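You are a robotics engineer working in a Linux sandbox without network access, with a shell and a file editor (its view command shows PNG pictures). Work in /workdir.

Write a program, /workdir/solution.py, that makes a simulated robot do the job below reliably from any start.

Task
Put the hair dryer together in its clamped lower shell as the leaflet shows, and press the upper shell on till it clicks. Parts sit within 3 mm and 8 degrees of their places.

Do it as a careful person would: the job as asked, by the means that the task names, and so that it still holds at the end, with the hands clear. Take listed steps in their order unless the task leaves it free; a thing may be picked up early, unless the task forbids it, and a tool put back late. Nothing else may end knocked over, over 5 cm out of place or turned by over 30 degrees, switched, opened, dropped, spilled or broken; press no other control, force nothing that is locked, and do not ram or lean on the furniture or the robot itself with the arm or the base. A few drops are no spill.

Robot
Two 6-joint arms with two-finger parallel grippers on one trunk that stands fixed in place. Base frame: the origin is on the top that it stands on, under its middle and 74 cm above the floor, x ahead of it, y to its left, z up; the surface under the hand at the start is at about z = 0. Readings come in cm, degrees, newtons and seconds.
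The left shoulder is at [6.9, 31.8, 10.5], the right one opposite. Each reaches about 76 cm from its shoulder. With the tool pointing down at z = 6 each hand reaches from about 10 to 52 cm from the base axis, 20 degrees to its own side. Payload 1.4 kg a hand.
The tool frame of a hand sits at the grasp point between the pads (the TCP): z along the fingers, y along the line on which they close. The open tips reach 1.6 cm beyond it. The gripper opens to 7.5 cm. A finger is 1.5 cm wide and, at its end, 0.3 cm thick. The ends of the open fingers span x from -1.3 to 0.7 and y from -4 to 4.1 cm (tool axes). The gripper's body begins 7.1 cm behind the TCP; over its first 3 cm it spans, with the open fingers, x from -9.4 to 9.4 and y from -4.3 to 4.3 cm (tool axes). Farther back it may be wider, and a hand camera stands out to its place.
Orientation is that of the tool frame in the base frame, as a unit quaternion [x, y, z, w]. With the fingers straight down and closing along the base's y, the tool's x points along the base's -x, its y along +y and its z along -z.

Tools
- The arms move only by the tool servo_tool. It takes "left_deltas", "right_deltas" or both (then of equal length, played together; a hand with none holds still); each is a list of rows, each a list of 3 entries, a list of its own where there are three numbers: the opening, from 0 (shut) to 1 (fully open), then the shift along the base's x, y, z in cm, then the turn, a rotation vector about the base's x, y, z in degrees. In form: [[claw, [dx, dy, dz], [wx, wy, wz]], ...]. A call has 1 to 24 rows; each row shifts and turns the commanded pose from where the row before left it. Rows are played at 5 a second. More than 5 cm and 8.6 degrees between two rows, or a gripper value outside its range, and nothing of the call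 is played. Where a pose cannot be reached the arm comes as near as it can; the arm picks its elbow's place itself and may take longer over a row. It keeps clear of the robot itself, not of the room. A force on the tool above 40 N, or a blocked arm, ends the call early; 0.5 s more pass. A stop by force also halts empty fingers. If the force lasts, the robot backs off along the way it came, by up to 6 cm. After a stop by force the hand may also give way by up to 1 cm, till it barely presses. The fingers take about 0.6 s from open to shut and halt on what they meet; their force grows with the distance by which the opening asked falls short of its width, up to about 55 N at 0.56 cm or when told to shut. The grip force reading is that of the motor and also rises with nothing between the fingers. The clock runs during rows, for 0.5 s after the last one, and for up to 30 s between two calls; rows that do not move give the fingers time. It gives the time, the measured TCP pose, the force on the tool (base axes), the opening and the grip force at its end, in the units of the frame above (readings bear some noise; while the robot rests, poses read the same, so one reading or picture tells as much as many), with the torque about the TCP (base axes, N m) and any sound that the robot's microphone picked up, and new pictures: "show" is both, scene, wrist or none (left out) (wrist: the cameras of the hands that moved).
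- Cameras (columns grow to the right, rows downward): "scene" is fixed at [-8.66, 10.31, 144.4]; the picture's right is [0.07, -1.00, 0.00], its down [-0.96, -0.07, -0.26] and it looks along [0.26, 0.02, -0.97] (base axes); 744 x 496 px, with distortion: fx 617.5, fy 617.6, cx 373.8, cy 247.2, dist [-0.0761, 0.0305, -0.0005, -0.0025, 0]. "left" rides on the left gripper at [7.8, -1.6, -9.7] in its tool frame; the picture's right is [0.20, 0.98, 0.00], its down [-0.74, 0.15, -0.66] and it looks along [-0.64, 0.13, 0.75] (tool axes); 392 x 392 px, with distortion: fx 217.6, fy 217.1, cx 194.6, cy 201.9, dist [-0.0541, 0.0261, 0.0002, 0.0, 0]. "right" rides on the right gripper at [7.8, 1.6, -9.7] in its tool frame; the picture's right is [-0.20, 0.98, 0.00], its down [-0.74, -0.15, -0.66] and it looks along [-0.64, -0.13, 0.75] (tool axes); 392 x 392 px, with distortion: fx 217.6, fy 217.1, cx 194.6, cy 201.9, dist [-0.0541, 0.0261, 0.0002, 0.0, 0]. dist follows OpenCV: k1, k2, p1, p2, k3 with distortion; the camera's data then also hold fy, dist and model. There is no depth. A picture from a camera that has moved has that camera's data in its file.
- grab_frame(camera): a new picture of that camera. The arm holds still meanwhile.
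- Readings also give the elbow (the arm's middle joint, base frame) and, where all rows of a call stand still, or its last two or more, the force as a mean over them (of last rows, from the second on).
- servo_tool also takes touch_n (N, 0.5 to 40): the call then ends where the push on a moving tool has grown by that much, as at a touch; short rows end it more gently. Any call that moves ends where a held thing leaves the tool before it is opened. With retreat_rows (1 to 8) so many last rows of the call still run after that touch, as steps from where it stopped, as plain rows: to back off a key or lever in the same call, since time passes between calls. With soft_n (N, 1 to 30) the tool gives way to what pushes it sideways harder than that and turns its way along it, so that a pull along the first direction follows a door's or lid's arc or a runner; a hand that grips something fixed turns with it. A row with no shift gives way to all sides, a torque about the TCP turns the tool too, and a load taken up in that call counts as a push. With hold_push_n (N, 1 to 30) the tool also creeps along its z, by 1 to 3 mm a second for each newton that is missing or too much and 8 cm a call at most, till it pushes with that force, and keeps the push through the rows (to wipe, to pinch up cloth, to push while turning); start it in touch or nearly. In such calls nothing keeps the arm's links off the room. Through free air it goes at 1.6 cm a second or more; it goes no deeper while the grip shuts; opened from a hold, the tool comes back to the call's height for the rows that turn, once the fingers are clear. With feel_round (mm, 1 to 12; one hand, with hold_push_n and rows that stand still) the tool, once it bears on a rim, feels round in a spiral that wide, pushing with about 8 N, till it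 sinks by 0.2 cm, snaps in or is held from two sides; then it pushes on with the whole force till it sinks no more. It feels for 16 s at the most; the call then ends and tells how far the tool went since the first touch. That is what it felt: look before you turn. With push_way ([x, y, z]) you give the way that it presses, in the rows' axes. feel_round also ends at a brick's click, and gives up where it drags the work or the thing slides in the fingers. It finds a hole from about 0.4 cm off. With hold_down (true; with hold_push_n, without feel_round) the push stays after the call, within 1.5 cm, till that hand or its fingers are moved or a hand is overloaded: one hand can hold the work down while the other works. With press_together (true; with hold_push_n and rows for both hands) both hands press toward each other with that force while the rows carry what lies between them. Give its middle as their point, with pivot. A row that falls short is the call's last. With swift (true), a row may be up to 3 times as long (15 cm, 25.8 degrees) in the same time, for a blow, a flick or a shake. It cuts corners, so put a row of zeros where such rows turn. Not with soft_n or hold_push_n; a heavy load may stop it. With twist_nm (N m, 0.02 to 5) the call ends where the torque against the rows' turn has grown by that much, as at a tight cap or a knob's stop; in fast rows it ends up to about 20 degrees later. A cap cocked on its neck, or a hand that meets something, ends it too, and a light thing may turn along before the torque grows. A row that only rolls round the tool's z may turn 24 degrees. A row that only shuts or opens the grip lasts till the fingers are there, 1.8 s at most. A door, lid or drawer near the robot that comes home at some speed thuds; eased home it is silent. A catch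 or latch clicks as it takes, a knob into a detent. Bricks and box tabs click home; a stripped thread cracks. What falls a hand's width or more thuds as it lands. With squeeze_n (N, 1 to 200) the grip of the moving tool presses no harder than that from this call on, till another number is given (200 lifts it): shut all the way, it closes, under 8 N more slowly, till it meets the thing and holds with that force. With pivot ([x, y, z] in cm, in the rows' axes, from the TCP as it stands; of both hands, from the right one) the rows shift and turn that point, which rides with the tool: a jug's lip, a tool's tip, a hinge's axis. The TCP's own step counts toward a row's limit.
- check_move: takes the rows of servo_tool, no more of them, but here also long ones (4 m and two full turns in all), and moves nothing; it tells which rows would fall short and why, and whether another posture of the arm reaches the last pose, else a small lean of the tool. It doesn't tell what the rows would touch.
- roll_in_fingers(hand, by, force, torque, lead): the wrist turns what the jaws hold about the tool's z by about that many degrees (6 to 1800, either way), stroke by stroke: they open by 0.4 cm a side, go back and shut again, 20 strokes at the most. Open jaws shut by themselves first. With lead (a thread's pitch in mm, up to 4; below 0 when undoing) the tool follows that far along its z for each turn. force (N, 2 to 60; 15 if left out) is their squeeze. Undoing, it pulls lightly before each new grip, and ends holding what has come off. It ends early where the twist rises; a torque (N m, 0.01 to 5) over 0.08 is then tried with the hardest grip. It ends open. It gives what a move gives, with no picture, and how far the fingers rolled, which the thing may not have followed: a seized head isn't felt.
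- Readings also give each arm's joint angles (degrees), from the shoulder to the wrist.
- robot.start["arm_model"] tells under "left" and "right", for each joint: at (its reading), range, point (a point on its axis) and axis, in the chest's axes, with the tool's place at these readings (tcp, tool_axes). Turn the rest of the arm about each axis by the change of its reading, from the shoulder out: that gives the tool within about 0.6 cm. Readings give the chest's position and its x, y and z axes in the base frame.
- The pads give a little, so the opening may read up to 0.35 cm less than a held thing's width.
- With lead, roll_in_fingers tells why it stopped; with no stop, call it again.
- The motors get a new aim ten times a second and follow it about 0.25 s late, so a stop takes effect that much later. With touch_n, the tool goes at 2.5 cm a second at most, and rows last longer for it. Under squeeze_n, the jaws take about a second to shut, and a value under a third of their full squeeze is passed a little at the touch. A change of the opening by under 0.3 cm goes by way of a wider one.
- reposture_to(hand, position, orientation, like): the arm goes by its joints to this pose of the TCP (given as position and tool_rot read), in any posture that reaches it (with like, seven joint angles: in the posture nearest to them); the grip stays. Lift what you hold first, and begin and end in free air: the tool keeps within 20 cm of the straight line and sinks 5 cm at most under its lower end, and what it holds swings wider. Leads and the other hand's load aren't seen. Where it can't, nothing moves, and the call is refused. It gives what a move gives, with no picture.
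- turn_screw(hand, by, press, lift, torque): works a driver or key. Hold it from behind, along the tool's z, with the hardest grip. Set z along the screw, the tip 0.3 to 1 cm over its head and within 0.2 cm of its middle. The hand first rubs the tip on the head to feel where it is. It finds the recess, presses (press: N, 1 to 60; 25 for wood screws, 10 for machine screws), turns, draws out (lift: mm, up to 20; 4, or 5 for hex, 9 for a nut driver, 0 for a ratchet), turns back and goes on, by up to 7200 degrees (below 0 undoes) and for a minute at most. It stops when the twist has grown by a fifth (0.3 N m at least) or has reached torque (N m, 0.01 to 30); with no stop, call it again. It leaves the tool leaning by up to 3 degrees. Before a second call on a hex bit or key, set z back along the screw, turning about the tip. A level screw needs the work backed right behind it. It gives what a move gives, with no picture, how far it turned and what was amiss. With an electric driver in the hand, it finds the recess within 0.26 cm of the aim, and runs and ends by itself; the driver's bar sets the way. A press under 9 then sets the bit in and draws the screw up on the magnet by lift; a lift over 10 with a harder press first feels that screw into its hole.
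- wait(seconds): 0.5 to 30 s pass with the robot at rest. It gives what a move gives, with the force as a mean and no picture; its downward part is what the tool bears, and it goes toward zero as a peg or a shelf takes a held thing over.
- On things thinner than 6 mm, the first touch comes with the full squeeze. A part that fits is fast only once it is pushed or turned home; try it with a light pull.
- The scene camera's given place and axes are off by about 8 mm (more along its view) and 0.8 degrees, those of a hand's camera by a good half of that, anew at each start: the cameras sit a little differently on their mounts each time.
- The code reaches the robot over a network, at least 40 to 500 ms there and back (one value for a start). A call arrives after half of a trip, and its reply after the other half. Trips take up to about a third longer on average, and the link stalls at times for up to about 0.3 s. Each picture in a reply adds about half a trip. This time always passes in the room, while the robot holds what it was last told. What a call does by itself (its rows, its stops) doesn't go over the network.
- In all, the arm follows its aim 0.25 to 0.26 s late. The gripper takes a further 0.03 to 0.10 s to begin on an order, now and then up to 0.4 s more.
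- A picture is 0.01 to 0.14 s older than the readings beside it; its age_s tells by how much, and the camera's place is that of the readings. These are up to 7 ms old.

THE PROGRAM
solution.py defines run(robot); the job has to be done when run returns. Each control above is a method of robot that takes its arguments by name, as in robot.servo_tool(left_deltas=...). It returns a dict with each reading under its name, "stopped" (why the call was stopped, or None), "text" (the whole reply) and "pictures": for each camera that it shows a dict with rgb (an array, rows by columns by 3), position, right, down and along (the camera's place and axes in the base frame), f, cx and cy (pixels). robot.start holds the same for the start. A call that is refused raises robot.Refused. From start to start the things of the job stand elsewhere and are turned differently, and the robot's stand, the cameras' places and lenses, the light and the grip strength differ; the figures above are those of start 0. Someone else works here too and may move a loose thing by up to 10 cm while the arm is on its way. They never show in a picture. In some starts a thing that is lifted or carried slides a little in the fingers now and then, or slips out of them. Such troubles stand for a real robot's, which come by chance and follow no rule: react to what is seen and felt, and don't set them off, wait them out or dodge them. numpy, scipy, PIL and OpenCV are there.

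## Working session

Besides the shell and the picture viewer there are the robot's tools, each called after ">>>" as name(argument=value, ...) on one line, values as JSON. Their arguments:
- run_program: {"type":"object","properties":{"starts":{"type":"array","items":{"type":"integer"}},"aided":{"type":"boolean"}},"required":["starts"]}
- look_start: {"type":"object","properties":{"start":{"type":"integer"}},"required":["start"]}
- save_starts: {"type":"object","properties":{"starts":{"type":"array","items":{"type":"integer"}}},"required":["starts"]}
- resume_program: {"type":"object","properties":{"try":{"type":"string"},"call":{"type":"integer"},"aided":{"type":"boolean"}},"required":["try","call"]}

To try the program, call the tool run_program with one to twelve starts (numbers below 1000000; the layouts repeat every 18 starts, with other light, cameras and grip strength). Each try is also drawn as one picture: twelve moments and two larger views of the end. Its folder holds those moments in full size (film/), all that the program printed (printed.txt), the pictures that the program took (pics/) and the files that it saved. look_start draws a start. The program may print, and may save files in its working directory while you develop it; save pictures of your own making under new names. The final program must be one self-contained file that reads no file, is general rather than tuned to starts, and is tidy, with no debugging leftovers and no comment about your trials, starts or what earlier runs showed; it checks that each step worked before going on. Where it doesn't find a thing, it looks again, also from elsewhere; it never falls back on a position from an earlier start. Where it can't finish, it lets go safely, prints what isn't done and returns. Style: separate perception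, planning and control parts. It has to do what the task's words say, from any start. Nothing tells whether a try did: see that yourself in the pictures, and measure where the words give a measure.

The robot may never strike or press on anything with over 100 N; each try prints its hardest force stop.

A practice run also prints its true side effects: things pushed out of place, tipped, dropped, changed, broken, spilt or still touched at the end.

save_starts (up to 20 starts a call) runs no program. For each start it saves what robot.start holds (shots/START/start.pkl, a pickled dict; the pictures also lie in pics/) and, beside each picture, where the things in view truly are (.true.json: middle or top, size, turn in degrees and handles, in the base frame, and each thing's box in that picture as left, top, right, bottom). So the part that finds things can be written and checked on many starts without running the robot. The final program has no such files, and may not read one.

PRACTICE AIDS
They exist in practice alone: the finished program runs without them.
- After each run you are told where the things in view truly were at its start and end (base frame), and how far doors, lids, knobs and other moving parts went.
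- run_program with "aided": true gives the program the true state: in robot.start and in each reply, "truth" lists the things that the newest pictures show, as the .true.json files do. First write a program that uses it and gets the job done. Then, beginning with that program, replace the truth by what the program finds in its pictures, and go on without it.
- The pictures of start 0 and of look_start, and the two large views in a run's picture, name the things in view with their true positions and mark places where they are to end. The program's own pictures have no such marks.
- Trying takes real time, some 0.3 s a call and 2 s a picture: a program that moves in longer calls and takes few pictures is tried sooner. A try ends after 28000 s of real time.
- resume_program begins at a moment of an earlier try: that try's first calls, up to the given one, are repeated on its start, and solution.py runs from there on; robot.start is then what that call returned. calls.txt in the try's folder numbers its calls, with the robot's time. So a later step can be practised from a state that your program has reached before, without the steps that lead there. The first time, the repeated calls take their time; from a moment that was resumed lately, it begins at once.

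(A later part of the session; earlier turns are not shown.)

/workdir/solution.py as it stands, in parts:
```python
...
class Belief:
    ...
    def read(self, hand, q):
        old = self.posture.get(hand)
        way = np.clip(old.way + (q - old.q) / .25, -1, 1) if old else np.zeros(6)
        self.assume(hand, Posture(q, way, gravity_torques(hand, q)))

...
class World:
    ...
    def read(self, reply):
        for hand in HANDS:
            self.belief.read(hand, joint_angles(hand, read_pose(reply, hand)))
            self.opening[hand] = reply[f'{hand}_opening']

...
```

View /workdir/tmp/a.png

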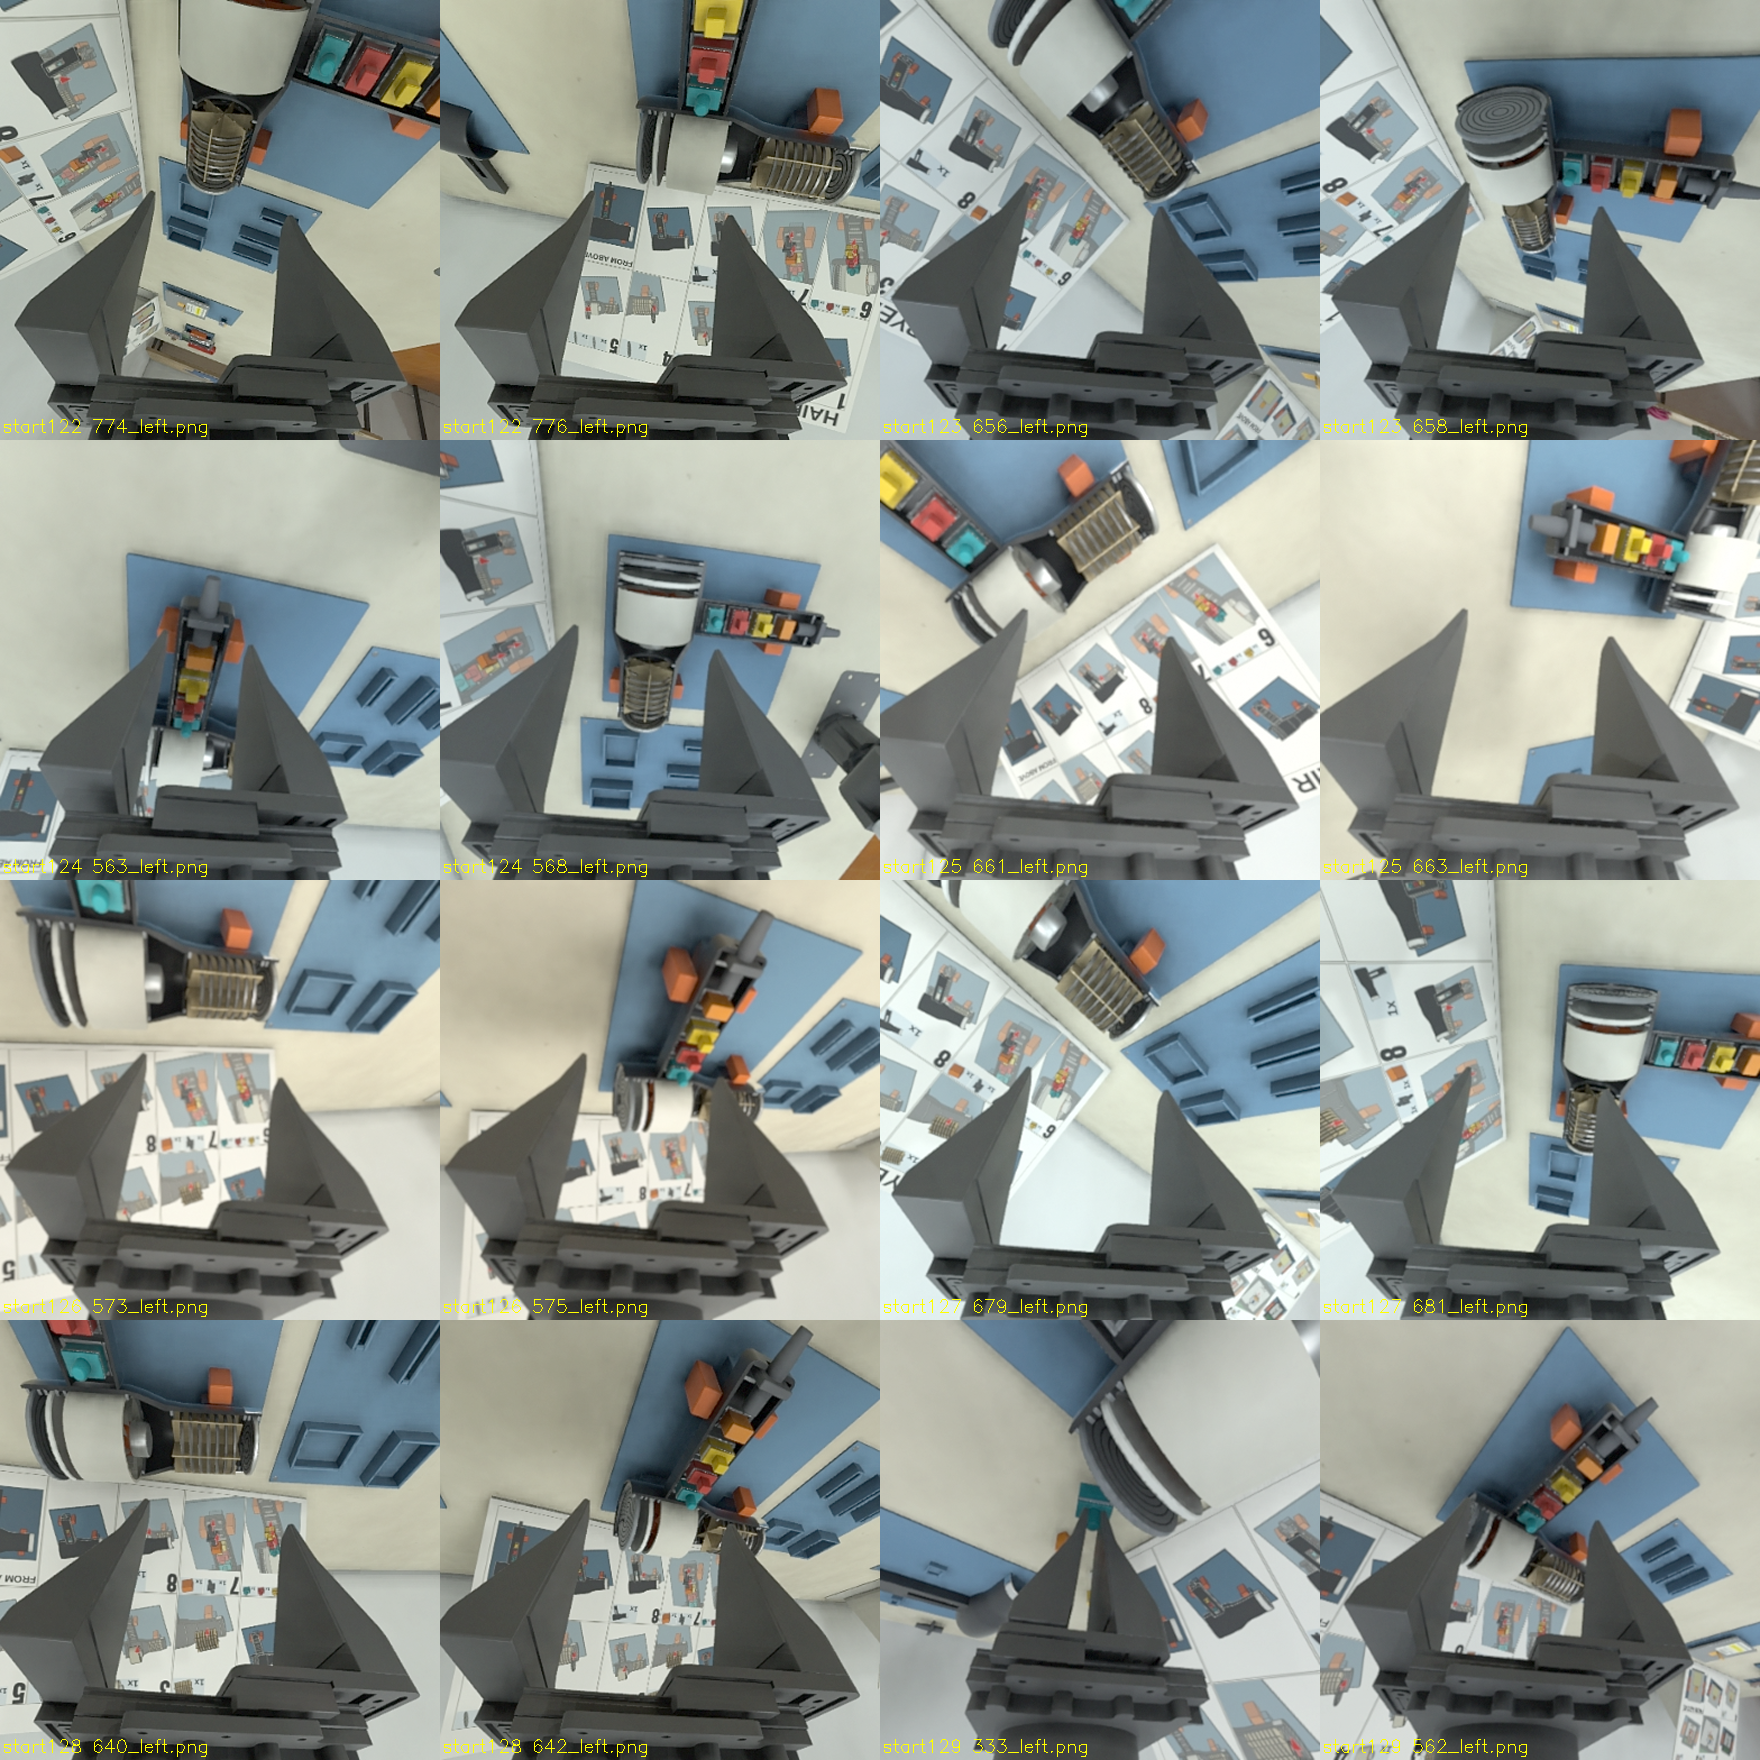

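```bash
cd /workdir && cmp solution.py runs/034_start129/solution.py && cmp solution.py runs/033_start112/solution.py && echo same; sed -n 1,40p solution.py; echo ...; grep -nE "^(import|from) |^# ?[=-]{3,}|^# [A-Z]+" solution.py; echo ...; grep -nEi "open\(|imwrite|imread|pickle|np\.load|np\.save|truth|debug|todo|fixme|xxx|sys\.path|time\.sleep|start [0-9]|trial|earlier run|layout" solution.py; echo ...; grep -n "print(" solution.py; awk '{ if (length($0)>m) m=length($0) } END {print "max line", m}' solution.py; python -m pyflakes solution.py 2>&1 | head; python - <<'E'
import ast,re,collections
src=open('/workdir/solution.py').read(); t=ast.parse(src)
names=collections.Counter(re.findall(r'[A-Za-z_]\w*',src))
for n in ast.walk(t):
    if isinstance(n,(ast.FunctionDef,ast.ClassDef)) and names[n.name]<2 and not n.name.startswith('__'): print('unused',n.name,n.lineno)
for n in t.body:
    if isinstance(n,ast.Assign):
        for x in ast.walk(n.targets[0]):
            if isinstance(x,ast.Name) and names[x.id]<2: print('unused const',x.id,n.lineno)
    if isinstance(n,(ast.Import,ast.ImportFrom)):
        for a in n.names:
            if names[(a.asname or a.name).split('.')[0]]<2: print('unused import',a.name)
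E
```

```text
same
"""Assemble a hair dryer in its clamped lower shell with two light arms.

Perception  finds the workplace and the parts by fitting shape models to the pictures. One Kalman filter holds
            their poses together with the errors of the arms and cameras.
Planning    chooses views, grips (by way of the table where one grip will not do) and clear paths.
Control     moves the arms, checks each grip and each fit, and tries again where one fails.

Lengths are in cm, angles in degrees, poses are 4 x 4 matrices. The dryer's frame has its origin on the table under
the crossing of barrel and handle, y toward the nozzle and x away from the handle. A fitted part has the same axes.
"""
from contextlib import contextmanager, suppress
from dataclasses import dataclass, field
from functools import cached_property, partial
from itertools import product

import cv2
import numpy as np
from scipy.ndimage import distance_transform_edt
from scipy.spatial import ConvexHull
from scipy.spatial.transform import Rotation

# ======================================================================================================================
# Geometry
# ======================================================================================================================

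DEG = np.pi / 180


def turn(axis, degrees):
    angle = np.radians(degrees)
    T = np.tile(np.eye(4), np.shape(angle) + (1, 1))
    i, j = (axis + 1) % 3, (axis + 2) % 3
    T[..., i, i] = T[..., j, j] = np.cos(angle)
    T[..., j, i], T[..., i, j] = np.sin(angle), -np.sin(angle)
    return T


rx, ry, rz = (partial(turn, axis) for axis in range(3))


...
11:from contextlib import contextmanager, suppress
12:from dataclasses import dataclass, field
13:from functools import cached_property, partial
14:from itertools import product
16:import cv2
17:import numpy as np
18:from scipy.ndimage import distance_transform_edt
19:from scipy.spatial import ConvexHull
20:from scipy.spatial.transform import Rotation
22:# ======================================================================================================================
23:# Geometry
24:# ======================================================================================================================
111:# ======================================================================================================================
112:# The robot
113:# ======================================================================================================================
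127:# Sections of a finger: z, back edge, front edge, inner face, outer face (the last two from the jaw's plane).
131:# Balls (x, y, z, radius) that cover the links, each in its link's frame, and the hand without its fingers.
207:# ======================================================================================================================
208:# Shapes
209:# ======================================================================================================================
211:# Tones that a pixel can have: mean and spread of its log brightness, log red/green and log green/blue, all against
222:# Paints of the models: colour in full light and the tones that it shows.
574:# In the leaflet's order.
586:# What belongs to the robot's stand: the post of its head and the plates under its arms.
592:# ======================================================================================================================
593:# Perception: pictures, and fitting a shape to a picture
594:# ======================================================================================================================
886:# ======================================================================================================================
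887:# Perception: the filter over arms, cameras and things
888:# ======================================================================================================================
1028:# ======================================================================================================================
1029:# Perception: finding things and keeping track of them
1030:# ======================================================================================================================
1511:# ======================================================================================================================
1512:# Planning
1513:# ======================================================================================================================
1894:# ======================================================================================================================
1895:# Control: one arm
1896:# ======================================================================================================================
2069:# ======================================================================================================================
2070:# Control: the job
2071:# ======================================================================================================================
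...
1316:        trials = []
1323:                trials.append((*fit_colours(picture, thing.mesh, others, seen, spread, self.rng), seen, spread, others))
1325:                    for _, found, seen, spread, others in sorted(trials, key=lambda trial: -trial[0])[:count]]
1448:    def trials(self, part, pictures, near, hints):
1470:        for bonus, poses, sigmas in self.trials(part, pictures, near, hints):
...
2429:                print(f'{part.name}: {setback}')
2458:                print(f'pressing: {setback}')
2492:            print('The hair dryer is assembled and its upper shell has clicked home.')
2495:            print(f'Not done: {setback}. Parts that are not in their places: {missing}.')
max line 143
python3.13: No module named pyflakes
```

```bash
cd /workdir && grep -nE "#" solution.py | cut -c1-170 | head -120; for r in runs/033_start1* runs/034_start1*; do echo "$r: $(grep -vc 'assembled' $r/printed.txt)"; done | tr '\n' ' '
```

```text
22:# ======================================================================================================================
23:# Geometry
24:# ======================================================================================================================
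111:# ======================================================================================================================
112:# The robot
113:# ======================================================================================================================
127:# Sections of a finger: z, back edge, front edge, inner face, outer face (the last two from the jaw's plane).
131:# Balls (x, y, z, radius) that cover the links, each in its link's frame, and the hand without its fingers.
142:BLUNT_BALL_COUNT = CAMERA_BALL_INDEX + 9    # with the camera and the fingers' roots
207:# ======================================================================================================================
208:# Shapes
209:# ======================================================================================================================
211:# Tones that a pixel can have: mean and spread of its log brightness, log red/green and log green/blue, all against
212:# the table's.
222:# Paints of the models: colour in full light and the tones that it shows.
354:    inside: bool = False     # one finger reaches into the part
362:    rests: list = field(default_factory=lambda: [shift()])   # the ways it can lie on the table, the usual one first
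363:    seat: np.ndarray = None      # its place in the dryer
364:    entry: float = 0.            # how far above its place it first meets the lower shell
366:    props: list = field(default_factory=list)                # the ways it can lean on something
367:    brinks: list = field(default_factory=list)               # poses from which it settles into its usual rest
368:    reversible: bool = False     # it also fits turned by 180 degrees about z
369:    round: bool = False          # it also fits rolled about y
370:    lookalike: bool = False      # it looks much the same when turned by 180 degrees about z, but does not fit so
371:    mimic: np.ndarray = None     # a turn between two of its rests that only its width tells
372:    clarity: float = .82         # how well its mesh agrees with a good picture of it
373:    sure: float = .85            # the quality of a fit that leaves no doubt
574:# In the leaflet's order.
586:# What belongs to the robot's stand: the post of its head and the plates under its arms.
592:# ======================================================================================================================
593:# Perception: pictures, and fitting a shape to a picture
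594:# ======================================================================================================================
596:GLARE = 250     # from here on a colour is cut off
843:    T: np.ndarray            # the mesh's pose in the camera
844:    information: np.ndarray  # what the picture alone says about a twist of that pose ...
845:    pull: np.ndarray         # ... and where it would take it
846:    colours: float           # how well the colours agree, up to 1
847:    edges: float             # share of the expected edges that are there
848:    size: float              # how much outline is in view
849:    quality: float = 0.      # both agreements against those of a good picture
886:# ======================================================================================================================
887:# Perception: the filter over arms, cameras and things
888:# ======================================================================================================================
1028:# ======================================================================================================================
1029:# Perception: finding things and keeping track of them
1030:# ======================================================================================================================
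1032:FAR = 2000.     # height of an eye that looks straight down on things
1124:    GOOD = .6       # the quality from which a fit is believed
1194:    # ---- pictures
1259:    # ---- fitting
1511:# ======================================================================================================================
1512:# Planning
1513:# ======================================================================================================================
1516:CRUISE = 9.        # no loose part is that tall
1517:UNKNOWN = 27.5     # nor is the leaflet
1519:ROOM = 2.5         # degrees that are kept from the joints' limits ...
1520:EASE = 6.          # ... and where there is a free choice
1521:SNUG = FULL_OPENING - .45    # round anything wider the fingers are set down one after the other
1549:    MARGIN = .7    # kept by all but the fingers and their load
1550:    ALOOF = 1.8    # the arm's own control keeps its hand that far from its base and upper arm
1715:    T: np.ndarray        # the tool's pose in the part's frame
1718:    taken: bool = False  # a grip that is already taken may come nearer to the limits
1727:    anchor: Thing        # what takes the part in there; none on the table
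1894:# ======================================================================================================================
1895:# Control: one arm
1896:# ======================================================================================================================
1918:    TOUCH, FIRM = .7, 1.1    # a hand that lags so far behind its aim has met something, or pushes on it
1919:    STRAIN = 18.             # so has one that feels this force
2069:# ======================================================================================================================
2070:# Control: the job
2071:# ======================================================================================================================
2074:    TRIES = 40                                   # steps that one part may take
2075:    PATIENCE = 6                                 # times that the same setback may come
2077:    MOVED = [1.5, 1.5, .1, 1, 1, 12]             # what may have happened to a part on the table ...
2078:    SLIPPED = [.3, .01, .4, .1, 8, .1]           # ... in the fingers ...
2079:    NUDGED = [.4, .4, .4, 5, 5, 5]               # ... and in the dryer
2086:    # ---- looking
2223:    # ---- handling
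2372:    # ---- the job
runs/033_start112: 0 runs/033_start113: 0 runs/033_start114: 2 runs/033_start115: 2 runs/033_start116: 0 runs/033_start117: 0 runs/033_start118: 0 runs/033_start119: 0 runs/033_start120: 0 runs/033_start121: 0 runs/034_start122: 0 runs/034_start123: 0 runs/034_start124: 0 runs/034_start125: 1 runs/034_start126: 1 runs/034_start127: 1 runs/034_start128: 2 runs/034_start129: 1 
```

```bash
cd /workdir && awk 'length($0)>120 {print FILENAME":"FNR": "$0}' src/*.py | cut -c1-200; echo; grep -n "trial\|candidate" src/*.py | cut -c1-170
```

```text
src/20_shapes.py:20:     'paper': ((215, 215, 200), ('pale',)), 'print': ((95, 115, 125), ('blue', 'grey', 'dark', 'orange', 'amber', 'tan')),
src/20_shapes.py:223: DISCS = {'nozzle grille': (shift(-1, -5, 3), 2.56, 11.845, 'metal'), 'lint filter': (shift(0, 0, 4.1), 3.6, -3.115, 'felt'),
src/20_shapes.py:242:     blocks = [block(*plate), block(around(4.01), (-5.01, 3.6), (1.3, AXIS_Z)), block(around(3.), (3.6, 12.45), (2.3, AXIS_Z)),
src/20_shapes.py:262:                 [(17.5, 20), (22.8, 21.5), (24.6, 16.3), (19.2, 15.2)], [(27.4, 18.4), (33, 20.5), (33, 14.1), (28.5, 14.1)],
src/20_shapes.py:286:     fins = [solid for angle in (30, 90, 150) for solid in moved(ry(angle), box(around(2.6), around(2.7), around(.04), 'tan'))]
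src/20_shapes.py:298:     mesh = Mesh([tube([(-2.01, 3.63), (2.01, 3.63)], .23, 'cream', sides=36), rod([(1.7, 1.35), (3.25, 1.35)], 'metal')],
src/20_shapes.py:314:                  [shift(z=.2) @ rx(90)], shift(0, y, BEDDED_Z), 1.5, (Pinch(shift(), .4, (radius - 1.,)), *across), props,
src/20_shapes.py:326:     return Thing(name, Mesh([box(*body, paint), band, *cap], spacing=.15), [block(*body[:2], (-.95, 1.25)), block(*knob)],
src/20_shapes.py:327:                  box_rests((-.7, -1.1, -.95), (.7, 1.1, 2.15))[:5], shift(POCKETS[name][0], 0, FLOOR_Z + .95), .65, pinches,
src/20_shapes.py:342:     rests = [shift(z=z + .02 * bool(tip)) @ ry(tip) @ rx(roll) for roll, z in ((0, 1.18), (90, 1.08)) for tip in (0, 16, -16)]
src/20_shapes.py:344:                Pinch(shift(-.3) @ rz(90), 4.6, (-.45, -.15), 1.5), Pinch(ry(16) @ shift(-.3, 0, -.35) @ rz(90), 4.7, (-.45, -.2), 4.),
src/20_shapes.py:347:                  [block(*flange), drum(.6, (-2.6, 2.)).placed(rz(-90))], rests, shift(-16.03, 0, FLOOR_Z + 1.18), 1.2, pinches,
src/20_shapes.py:360:     return Thing('upper shell', mesh, [drum(4., (-5.01, 3.6)), drum(3., (3.6, 12.45)), block(xs, around(HANDLE_HALF), (0, top))],
src/20_shapes.py:370:          switch('cool-air button', 'teal', round_knob=True), switch('heat switch', 'red'), switch('speed switch', 'yellow'),
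src/30_vision.py:69:             tone = np.r_[tone[0] if glaring.sum() > len(alike) / 2 else np.percentile(alike[:, 0], 60), np.median(alike[:, 1:], 0)]
src/30_vision.py:184:         alike = (unit(slope - .5 * slope.mean(-1, keepdims=True)) * unit(step - .5 * step.mean(-1, keepdims=True))[:, None]).sum(-1)
src/30_vision.py:214:         inward, weight = self.gap * normal[k] * (1 - 2 * side[:, None]), .6 * outline.weight[k] / outline.weight[k].sum()
src/40_world.py:216:                 solids = [solid for mesh, T in self.bodies(picture) if mesh not in shown for solid in moved(T, *mesh.solids)
src/40_world.py:240:         fit = fit_edges(picture, picture.gripper, [], fit_colours(picture, picture.gripper, [], T, spread, self.rng)[1], T, spread)
src/40_world.py:250:         return rated_fit(picture, thing, others, fit_colours(picture, thing.mesh, others, T, spread, self.rng)[1], T, spread)
src/40_world.py:285:         own, opposite = (cast(points / points[:, 2:], [(part.mesh, T @ rz(yaw)), *others], picture.pose[2, :3])[2] for yaw in (0, 180))
src/40_world.py:300:         return sorted([(fit.quality, camera @ fit.T, fit) for fit in fits if fit and fit.size > 8], key=lambda guess: -guess[0])
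src/40_world.py:322:                 found += [(*guess, picture) for guess in self.guesses(picture, likeness, [T], [2, 2, .03, .05, .05, 4], 1)]
src/40_world.py:337:             behind = [upright(self.pose(LOWER_SHELL), 0) @ shift(11, y) for y in (-4, 0, 4) if LOWER_SHELL in self.known]
src/40_world.py:355:             matches = [(score - self.remoteness(T), T) for rest in rests for score, T in view.matches(part, rest, allowed, 3)]
src/40_world.py:398:         """The best fit from some poses: its quality in all the pictures, the pose it came from and its fit to the first."""
src/40_world.py:400:         for quality, T, fit in self.guesses(pictures[0], part, poses, sigmas, max(5, len(poses) // 8))[:3 + len(poses) // 50]:
src/40_world.py:415:         return poses, [.6, .6, *([.05, 1, 1] if even and part is not UPPER_SHELL else [.3, tilt, tilt]), 12, 12 * part.round]
src/40_world.py:419:         turns = Rotation.concatenate([Rotation.create_group('I') * Rotation.random(random_state=self.rng) for _ in range(3)])
src/50_planning.py:46:         self.other = world.balls(other_hand(hand)) if other is None else robot_balls(other_hand(hand), other, FULL_OPENING)
src/50_planning.py:49:         self.load = [np.insert(apply(world.belief.local(part.name), thinned(part.mesh.points, 80)), 3, .05, 1)] if part else []
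src/50_planning.py:70:             gaps.append((length(points[:, :, None] - self.other[0][near]) - sizes[:, None] - self.other[1][near]).min((1, 2)) - 1)
src/50_planning.py:84:         for lean, axis in [(0, outward)] + [(lean, axis) for lean in (12, 24, 36) for axis in (T[:3, 1], -T[:3, 1], outward)]:
src/50_planning.py:108:         if length(ends[0, :3, 3] - ends[1, :3, 3]) < 10 and abs(goal - start).max() < 40 and self.shortfall([start, goal]) <= 0:
src/50_planning.py:118:             p, r = (drawn_in(q, self.world.rng.uniform()) + self.world.rng.normal(0, [15, 10, 10, 10, 10, 30]) for q in (a, b))
src/50_planning.py:144:     return ((abs(x) < .8) & (y > -.85) & (y < -.05)) * np.clip(215 * cameras[:, 2:3, 3] / np.square(P).sum(-1), 0, 6) ** 2
src/50_planning.py:168:     seen, worth = world.overview.layer(0)[1][::10, ::10].ravel()[wanted], view_worth(camera_poses(world, hand, q), cells[wanted])
src/50_planning.py:197:     cost += 4 * (np.min([block.distance(lines).min(1) for block in world.blocks(but)], 0) < .4) + 6 * (past_arm.min((1, 2)) < 2)
src/50_planning.py:244:     x, y, yaw = grid(np.arange(10, 68, 5), np.arange(-55, 66, 5), np.arange(0, 180 if part.reversible and not part.round else 360, 30)).T
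src/50_planning.py:249:     at = tuple(np.moveaxis(np.clip((outline - TopView.CELLS[0, 0]) / TopView.CELL, 0, np.subtract(taken.shape, 1)), -1, 0).astype(int))
src/50_planning.py:263:         cost = np.hypot(lean, side) / 20 + np.exp(-room / 8) + abs(q[0, :, 5]) / 200 + length(world.pose(LOWER_SHELL)[:3, 3] - BASE[hand]) / 50
src/50_planning.py:310:         cost = grip.cost + (.6 + .6 * seated) * (lean[places] / 40) ** 2 + seated * np.maximum(reach[places] - 52, 0) / 8
src/60_arm.py:44:         plain = tool_pose(self.hand, np.clip(self.world.belief.readings_at(self.hand, q), JOINT_LOW + .5, JOINT_HIGH - .5))
src/60_arm.py:131:         """Come down in short steps to that height over a pose. The joints do not turn back, so friction stays the same."""
src/70_job.py:88:         views = [(*view, hand) for hand in HANDS if (view := close_view(self.world, hand, place, thing.mesh.radius, [thing], eyes))]
src/70_job.py:210:         return -.36 < self.world.opening[arm.hand] - self.world.widths[arm.hand] < .3 and self.world.opening[arm.hand] > .1
src/70_job.py:330:             self.insert(arm, part, step.anchor, inv(world.pose(step.anchor)) @ step.tool @ world.belief.local(part.name))

src/40_world.py:290:        trials = []
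src/40_world.py:297:                trials.append((*fit_colours(picture, thing.mesh, others, seen, spread, self.rng), seen, spread, others))
src/40_world.py:299:                    for _, found, seen, spread, others in sorted(trials, key=lambda trial: -trial[0])[:count]]
src/40_world.py:345:    def candidates(self, part, rests, pictures, near=None):
src/40_world.py:422:    def trials(self, part, pictures, near, hints):
src/40_world.py:424:        places = self.candidates(part, part.rests[:1], pictures, near)
src/40_world.py:430:            places = distinct(self.candidates(part, unusual, pictures, near) + places)
src/40_world.py:444:        for bonus, poses, sigmas in self.trials(part, pictures, near, hints):
src/70_job.py:149:            for place in seen or world.candidates(part, part.rests + part.props, pictures)[:1 + 2 * thorough]:
```

```bash
cd /workdir && cat src/70_job.py
```

```text
# ======================================================================================================================
# Control: the job
# ======================================================================================================================

class Assembly:
    TRIES = 40                                   # steps that one part may take
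    PATIENCE = 6                                 # times that the same setback may come
    SQUEEZE = 35.
    MOVED = [1.5, 1.5, .1, 1, 1, 12]             # what may have happened to a part on the table ...
    SLIPPED = [.3, .01, .4, .1, 8, .1]           # ... in the fingers ...
    NUDGED = [.4, .4, .4, 5, 5, 5]               # ... and in the dryer

    def __init__(self, robot):
        self.robot, self.world = robot, World(robot.start)
        self.arms = {hand: Arm(robot, self.world, hand) for hand in HANDS}
        self.fitted, self.oriented, self.trusted, self.failed = [], set(), None, []

    # ---- looking

    def park(self, hand):
        if abs(self.world.belief.joints(hand) - PARK).max() > 5:
            self.arms[hand].travel(PARK)

    def arm(self, hand):
        """An arm to work with, once the other is out of its way."""
        self.park(other_hand(hand))
        return self.arms[hand]

    def scene(self):
        return self.world.picture('scene', self.robot.grab_frame(camera='scene')['pictures']['scene'])

    def look(self, arm, anchor=None):
        """A picture from a hand, which also tells anew where the arm is against the fixture and the rack.
        The anchor is the one of them that has to be in it."""
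        world, picture = self.world, arm.look()
        for thing in (LOWER_SHELL, RACK):
            if thing in world.known and world.best_pictures([picture], thing, world.pose(thing), .03):
                if not world.track(picture, thing) and thing is anchor:
                    world.belief.slacken(arm.hand, .7)
                    world.track(picture, thing)
        return picture

    def prepare(self):
        """Find how the cameras sit on the hands, raise the arms and find the workplace."""
        world = self.world
        world.survey.append(world.picture('scene', self.robot.start['pictures']['scene']))
        world.map_room()
        for hand in HANDS:
            world.calibrate(world.picture(hand, self.robot.start['pictures'][hand]))
        for hand in HANDS:
            self.park(hand)
        world.survey.append(self.scene())
        world.study_survey()
        for _ in range(3):
            self.survey()
            if all(thing in world.known for thing in (LOWER_SHELL, RACK, LEAFLET)):
                break
        if LOWER_SHELL not in world.known:
            raise Setback('the lower shell was not found')
        self.take_stock(world.survey[::-1][:-1])

    def survey(self, count=3):
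        """Look over the table with both hands."""
        world, pictures = self.world, []
        for hand in HANDS:
            for k, q in enumerate(survey_views(world, hand, count)):
                with suppress(Setback):
                    self.arm(hand).travel(q, (5., 2.6)[k % 2])
                    pictures.append(self.arms[hand].look())
                    world.calibrate(pictures[-1])
                    for thing in (LOWER_SHELL, RACK, LEAFLET):
                        if thing in world.known and world.best_pictures(pictures[-1:], thing, world.pose(thing)):
                            world.track(pictures[-1], thing)
        world.survey += pictures
        world.study_survey()
        return pictures

    def take_stock(self, pictures):
        """Look for the parts whose places are not known, those that are plainest to see first."""
        for part in sorted(PARTS, key=lambda part: (part is not UPPER_SHELL, -part.clarity)):
            if part not in self.world.known and part not in self.fitted:
                self.world.recognise(part, pictures)

    def close_look(self, place, thing, earlier=()):
        """A picture of a place from near by, from another side than the earlier ones."""
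        eyes = [picture.pose[:3, 3] for picture in earlier]
        views = [(*view, hand) for hand in HANDS if (view := close_view(self.world, hand, place, thing.mesh.radius, [thing], eyes))]
        if not views:
            raise NoWay(f'no way to look at the {thing.name}')
        _, q, hand = min(views, key=lambda view: view[0] + 2 * bool(earlier and view[2] != earlier[0].camera))
        self.arm(hand).travel(q, FULL_OPENING)
        return self.look(self.arms[hand])

    def inspect(self, part, place):
        """Find out how a part lies near that place, from two sides or more."""
        world = self.world
        hints = [world.pose(part)] if part in world.known else []
        earlier = hints if part in self.oriented else []
        hints = hints + [T for T in world.homes(part) if length(part.middle(T) - place) < 4]
        pictures = [self.close_look(place, part)]
        for enough in (np.inf, part.sure, World.GOOD + .05, World.GOOD + .05):
            quality = world.recognise(part, pictures, place, hints)
            settled = quality > enough and world.settle_direction(part, pictures, earlier)
            if settled:
                self.oriented.add(part)
            if settled or len(pictures) == 4 and quality > part.sure:
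                self.check_neighbours(part, pictures)
                return True
            if len(pictures) == 4 or len(pictures) > 1 and not quality:
                return False
            place = part.middle(world.pose(part)) if quality else place
            pictures.append(self.close_look(place, part, pictures))

    def confirm(self, part, picture):
        """Tell whether a part is where it has been left, looking from other sides if a picture leaves doubt."""
        pictures = [picture]
        while not self.world.bears_out(pictures[-1], part):
            if len(pictures) == 3:
                return False
            pictures.append(self.close_look(part.middle(self.world.pose(part)), part, pictures))
        return True

    def check_neighbours(self, part, pictures):
        """Bring the loose parts around a part up to date, so that the hand keeps clear of them."""
        world = self.world
        for other in PARTS:
            if other in world.known and other not in [part, *self.fitted, *DISC_PARTS]:
                T = world.pose(other)
                near = length(other.middle(T) - part.middle(world.pose(part))) < 10 + other.mesh.radius
                views = world.best_pictures(pictures, other, T)[:2] if near else []
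                if views and not any([world.track(picture, other, self.MOVED) for picture in views]):
                    if not world.recognise(other, pictures, other.middle(T)):
                        world.put(other, T, self.MOVED)

    def find(self, part):
        """Make sure of a loose part: where it was seen last, then wherever new pictures suggest."""
        world = self.world
        with suppress(NoWay):
            if part in world.known and self.inspect(part, part.middle(world.pose(part))):
                return
        for thorough in (False, True):
            world.forget(part)
            pictures = self.survey() if thorough else []
            for hand in HANDS:
                self.park(hand)
            pictures.append(self.scene())
            seen = [part.middle(world.pose(part))] if world.recognise(part, pictures) else []
            for place in seen or world.candidates(part, part.rests + part.props, pictures)[:1 + 2 * thorough]:
                with suppress(NoWay):
                    if self.inspect(part, place):
                        return
        world.forget(part)
        raise Setback(f'the {part.name} was not found')

    # ---- handling

    def above(self, hand, T):
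        q = self.world.belief.joints_for(hand, raised(T, HOVER))
        if joint_room(q) < -1:
            raise Setback(f'the {hand} hand cannot reach there')
        return q

    def pick(self, arm, part, planned, width):
        world, hand = self.world, arm.hand
        grip, opening = inv(world.pose(part)) @ planned, free_opening(world, hand, part, planned, width, .1)
        arm.travel(self.above(hand, planned), opening)
        for height, leeway in ((HOVER, self.MOVED), (1.6, None)):
            arm.settle(raised(world.pose(part) @ grip, height), .05 * height + .05)
            fit = world.track(self.look(arm), part, leeway)
            change = difference(planned, world.pose(part) @ grip)
            if leeway and not fit or length(change[:3]) > 2.5 or length(change[3:]) > 15:
                raise Setback(f'the {part.name} is not where it was')
        self.reach_round(arm, part, world.pose(part) @ grip, width, opening)
        self.grasp(arm, width, opening)
        felt, world.widths[hand] = part.as_felt(grip, width, world.opening[hand])
        if not self.holds(arm):
            self.let_go(arm, opening)
            raise Setback(f'the fingers did not close on the {part.name}')
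        off = untwist(inv(arm.tool) @ world.pose(part) @ grip) * [1, 0, 1, 0, 1, 0]
        swivel = .5 + part.skew(felt) / 2
        world.put(part, twist(off) @ inv(felt), [.1, .03, .1, swivel, 2, swivel], hand)
        arm.glide(shift(z=HOVER) @ arm.tool, .5)
        self.check_hold(arm, part)

    def reach_round(self, arm, part, goal, width, opening):
        """Bring the open fingers to their grip. Where that is low, they go down till they touch."""
        underside = apply(self.world.pose(part), part.mesh.vertices)[:, 2].min()
        height = apply(goal, finger_balls(opening)[:, :3])[:, 2].min() - underside
        if width > SNUG and height < .9:
            arm.straddle(goal)
        else:
            if opening < width + 1.2 and abs(goal[2, 1]) < .1:
                arm.line_up(goal, .3, .06)
            if height > .3:
                return arm.settle(goal, .08, .12)
            arm.lower(goal, .07)
        arm.glide(arm.tool)

    def grasp(self, arm, width, opening):
        """Shut the fingers. Where they meet something wider than is due, try a little higher."""
        for retry in (True, True, False):
            arm.set_opening(0, squeeze_n=self.SQUEEZE)
            if not retry or self.world.opening[arm.hand] < width + .3:
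                return
            arm.set_opening(opening)
            arm.settle(raised(arm.tool, .3), .08, .08)

    def holds(self, arm):
        return -.36 < self.world.opening[arm.hand] - self.world.widths[arm.hand] < .3 and self.world.opening[arm.hand] > .1

    def check_hold(self, arm, part, anchor=None):
        """See that a part is still in the fingers, and how."""
        if not self.holds(arm):
            raise Setback(f'the {part.name} slipped out')
        self.world.track(self.look(arm, anchor), part, self.SLIPPED)

    def let_go(self, arm, opening):
        """Stop pressing, open the fingers as far as there is room, and draw them up."""
        arm.glide(arm.tool)
        part = self.world.held(arm.hand)
        if part:
            self.world.belief.hand_over(part.name, None)
        arm.set_opening(opening)
        reached = self.world.opening[arm.hand]
        if reached < min(opening, FULL_OPENING) - .12:
            arm.set_opening(reached - .05)
        arm.glide(raised(arm.tool, HOVER), .5)

    def put_down(self, arm, part, place):
        world, floor = self.world, self.world.support(part.middle(place)[:2], 1.)[0]
        place = shift(z=floor) @ place

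        def goal():
            return place @ inv(world.belief.local(part.name))
        arm.travel(self.above(arm.hand, goal()))
        self.check_hold(arm, part)
        arm.settle(shift(z=1.6) @ goal(), .3, .4)
        arm.line_up(goal(), .9, .3)
        arm.lower(goal())
        world.touch_down(part, place[2, 3])
        self.let_go(arm, world.widths[arm.hand] + 1.2)
        world.belief.loosen(part.name, [.2, .2, .05, 1, 1, 3])
        if any(length((place - brink)[2, :3]) < .1 for brink in part.brinks):
            world.put(part, upright(world.pose(part), floor) @ part.rests[0], [.5, .5, .05, 1, 1, 8])
        self.trusted = part if world.track(self.look(arm), part, self.MOVED) else None

    def work_in(self, arm, goal):
        """Lower a part into its seat, wriggling where it catches. Gives the height that seems to be left."""
        for size in (0, .45, .65, .85):
            if size:
                arm.wriggle(goal, size)
            arm.lower(goal, .07, arm.FIRM if size else arm.TOUCH)
            if arm.height_over(goal) < .2:
                break
        return arm.height_over(goal) if length(difference(arm.tool, goal)[:2]) < .35 else np.inf

    def insert(self, arm, part, anchor, seat):
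        """Set a part into the lower shell or the rack."""
        world, entry = self.world, part.entry + .3 * (anchor is RACK)

        def goal():
            return world.pose(anchor) @ seat @ inv(world.belief.local(part.name))
        arm.travel(self.above(arm.hand, goal()))
        self.check_hold(arm, part, anchor)
        for allowed in (.3, .55 * part.entry, .55 * part.entry):
            arm.settle(shift(z=entry + 1.3) @ goal(), .2, .3)
            arm.line_up(goal(), entry + .8, .15)
            self.check_hold(arm, part, anchor)
            arm.line_up(goal(), entry + .25, .05)
            if (left := self.work_in(arm, goal())) < allowed:
                break
            arm.glide(shift(z=entry + 2) @ goal())
            world.belief.loosen(part.name, np.multiply(self.SLIPPED, .25))
        else:
            raise Setback(f'the {part.name} did not go in')
        self.let_go(arm, free_opening(world, arm.hand, part, goal(), world.widths[arm.hand], .3))
        world.belief.loosen(part.name, [.08, .08, .1, 1, 1, 1])
        self.trusted = part if left < .3 and self.confirm(part, self.look(arm)) else None

    def press(self, point):
        """Press on a point of the upper shell with shut fingers, harder and harder till it clicks."""
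        world = self.world
        hand, T = press_pose(world, point) or (None, None)
        if hand is None:
            raise Setback('no hand can press there')
        arm = self.arm(hand)
        arm.travel(self.above(hand, world.pose(LOWER_SHELL) @ T), 0.)
        self.look(arm, LOWER_SHELL)
        goal = world.pose(LOWER_SHELL) @ T
        arm.settle(shift(z=1.6) @ goal, .2, .3)
        arm.line_up(goal, .9, .15)
        arm.lower(goal)
        for depth in (1.4, 2.2, 3., 3.6):
            arm.push(goal, depth)
            if arm.clicked or arm.reply[f'{hand}_force'][2] > 25:
                break
        arm.glide(shift(z=HOVER) @ goal)
        world.track(self.look(arm), UPPER_SHELL, self.NUDGED)

    def in_place(self, part):
        distance, angle = part.misfit(self.world.in_dryer(part))
        return distance < .28 and angle < 7

    # ---- the job

    def advance(self, part):
        """Tell whether a part is in its place. If it is not, take it one step nearer."""
        world = self.world
        if not world.holder(part) and self.trusted is not part:
            self.find(part)
        if world.evidence.get(part, 0) < 0:
            world.turn_round(part)
        if not world.holder(part) and self.in_place(part):
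            return True
        self.trusted = None
        step = Router(world, part, self.failed).next_step() or Router(world, part, self.failed, .5).next_step()
        if step is None:
            raise Setback(f'no grip takes the {part.name} to its place')
        self.failed.append(step)
        self.carry_out(step, part)
        self.failed = self.failed[:-1] if world.holder(part) else []
        return False

    def carry_out(self, step, part):
        world, arm = self.world, self.arm(step.hand)
        if not world.holder(part):
            self.pick(arm, part, step.tool, step.width)
        elif step.anchor:
            self.insert(arm, part, step.anchor, inv(world.pose(step.anchor)) @ step.tool @ world.belief.local(part.name))
        else:
            self.put_down(arm, part, step.tool @ world.belief.local(part.name))

    def recover(self):
        """After a setback, see what the hands still hold, and take them out of the work."""
        world = self.world
        for arm in self.arms.values():
            with suppress(Setback):
                stopped = arm.reply.get('stopped')
                arm.send([arm.command] * 4)
                if stopped:
                    arm.resync()
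            part = world.held(arm.hand)
            if part and not self.holds(arm):
                T = world.pose(part)
                self.oriented.discard(part)
                world.put(part, shift(z=min(0, part.seat[2, 3] - T[2, 3])) @ T, self.MOVED)
            if not world.held(arm.hand):
                with suppress(Setback):
                    arm.draw_out()

    def fit(self, part):
        """Bring a part to its place."""
        self.trusted = part if part in DISC_PARTS and part in self.world.known else None
        self.failed, setbacks = [], []
        for _ in range(self.TRIES):
            try:
                if self.advance(part):
                    self.fitted.append(part)
                    return
            except Setback as setback:
                print(f'{part.name}: {setback}')
                self.recover()
                setbacks.append(str(setback))
                if setbacks.count(setbacks[-1]) == self.PATIENCE:
                    break
        raise Setback(f'the {part.name} could not be fitted')

    def check_inside(self):
        """Look at all that has been fitted. Gives the parts that are not in their places."""
        world, doubted = self.world, list(self.fitted)
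        for part in doubted:
            world.belief.loosen(part.name, [.05, .05, .05, 1, 1, 1])
        pictures = []
        while doubted and len(pictures) < 6:
            pictures.append(self.close_look(doubted[0].middle(world.pose(doubted[0])), doubted[0], pictures[-1:]))
            shown = [part for part in doubted if world.best_pictures(pictures[-1:], part, world.pose(part))]
            good = [part for part in shown if world.bears_out(pictures[-1], part) and self.in_place(part)]
            doubted = [part for part in doubted[1:] + doubted[:1] if part not in good]
        return [part for part in PARTS if part in doubted]

    def close(self):
        """Set the upper shell on and press it till it clicks."""
        for arm in self.arms.values():
            arm.clicked = False
        self.fit(UPPER_SHELL)
        for point in PRESS_POINTS:
            try:
                self.press(point)
            except Setback as setback:
                print(f'pressing: {setback}')
                self.recover()
            if any(arm.clicked for arm in self.arms.values()):
                return
        raise Setback('the upper shell did not click')

    def give_up(self, arm, part):
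        """Put a held part down at a free place, or else on what is below it."""
        world = self.world
        with suppress(Setback):
            if step := Router(world, part).way_down():
                self.carry_out(step, part)
        with suppress(Setback):
            if world.holder(part):
                arm.lower(shift(z=-apply(world.pose(part), part.mesh.vertices)[:, 2].min()) @ arm.tool)
                self.let_go(arm, world.widths[arm.hand] + 1.2)

    def withdraw(self):
        """Put down what is still held and take the hands clear."""
        for arm in self.arms.values():
            if part := self.world.held(arm.hand):
                self.give_up(arm, part)
            with suppress(Setback):
                self.park(arm.hand)

    def run(self):
        try:
            self.prepare()
            for part in PARTS[:-1]:
                self.fit(part)
            for part in self.check_inside():
                self.fitted.remove(part)
                self.fit(part)
            self.close()
            print('The hair dryer is assembled and its upper shell has clicked home.')
        except Setback as setback:
            missing = ', '.join(part.name for part in PARTS if part not in self.fitted) or 'none'
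            print(f'Not done: {setback}. Parts that are not in their places: {missing}.')
        self.withdraw()


def run(robot):
    Assembly(robot).run()
```

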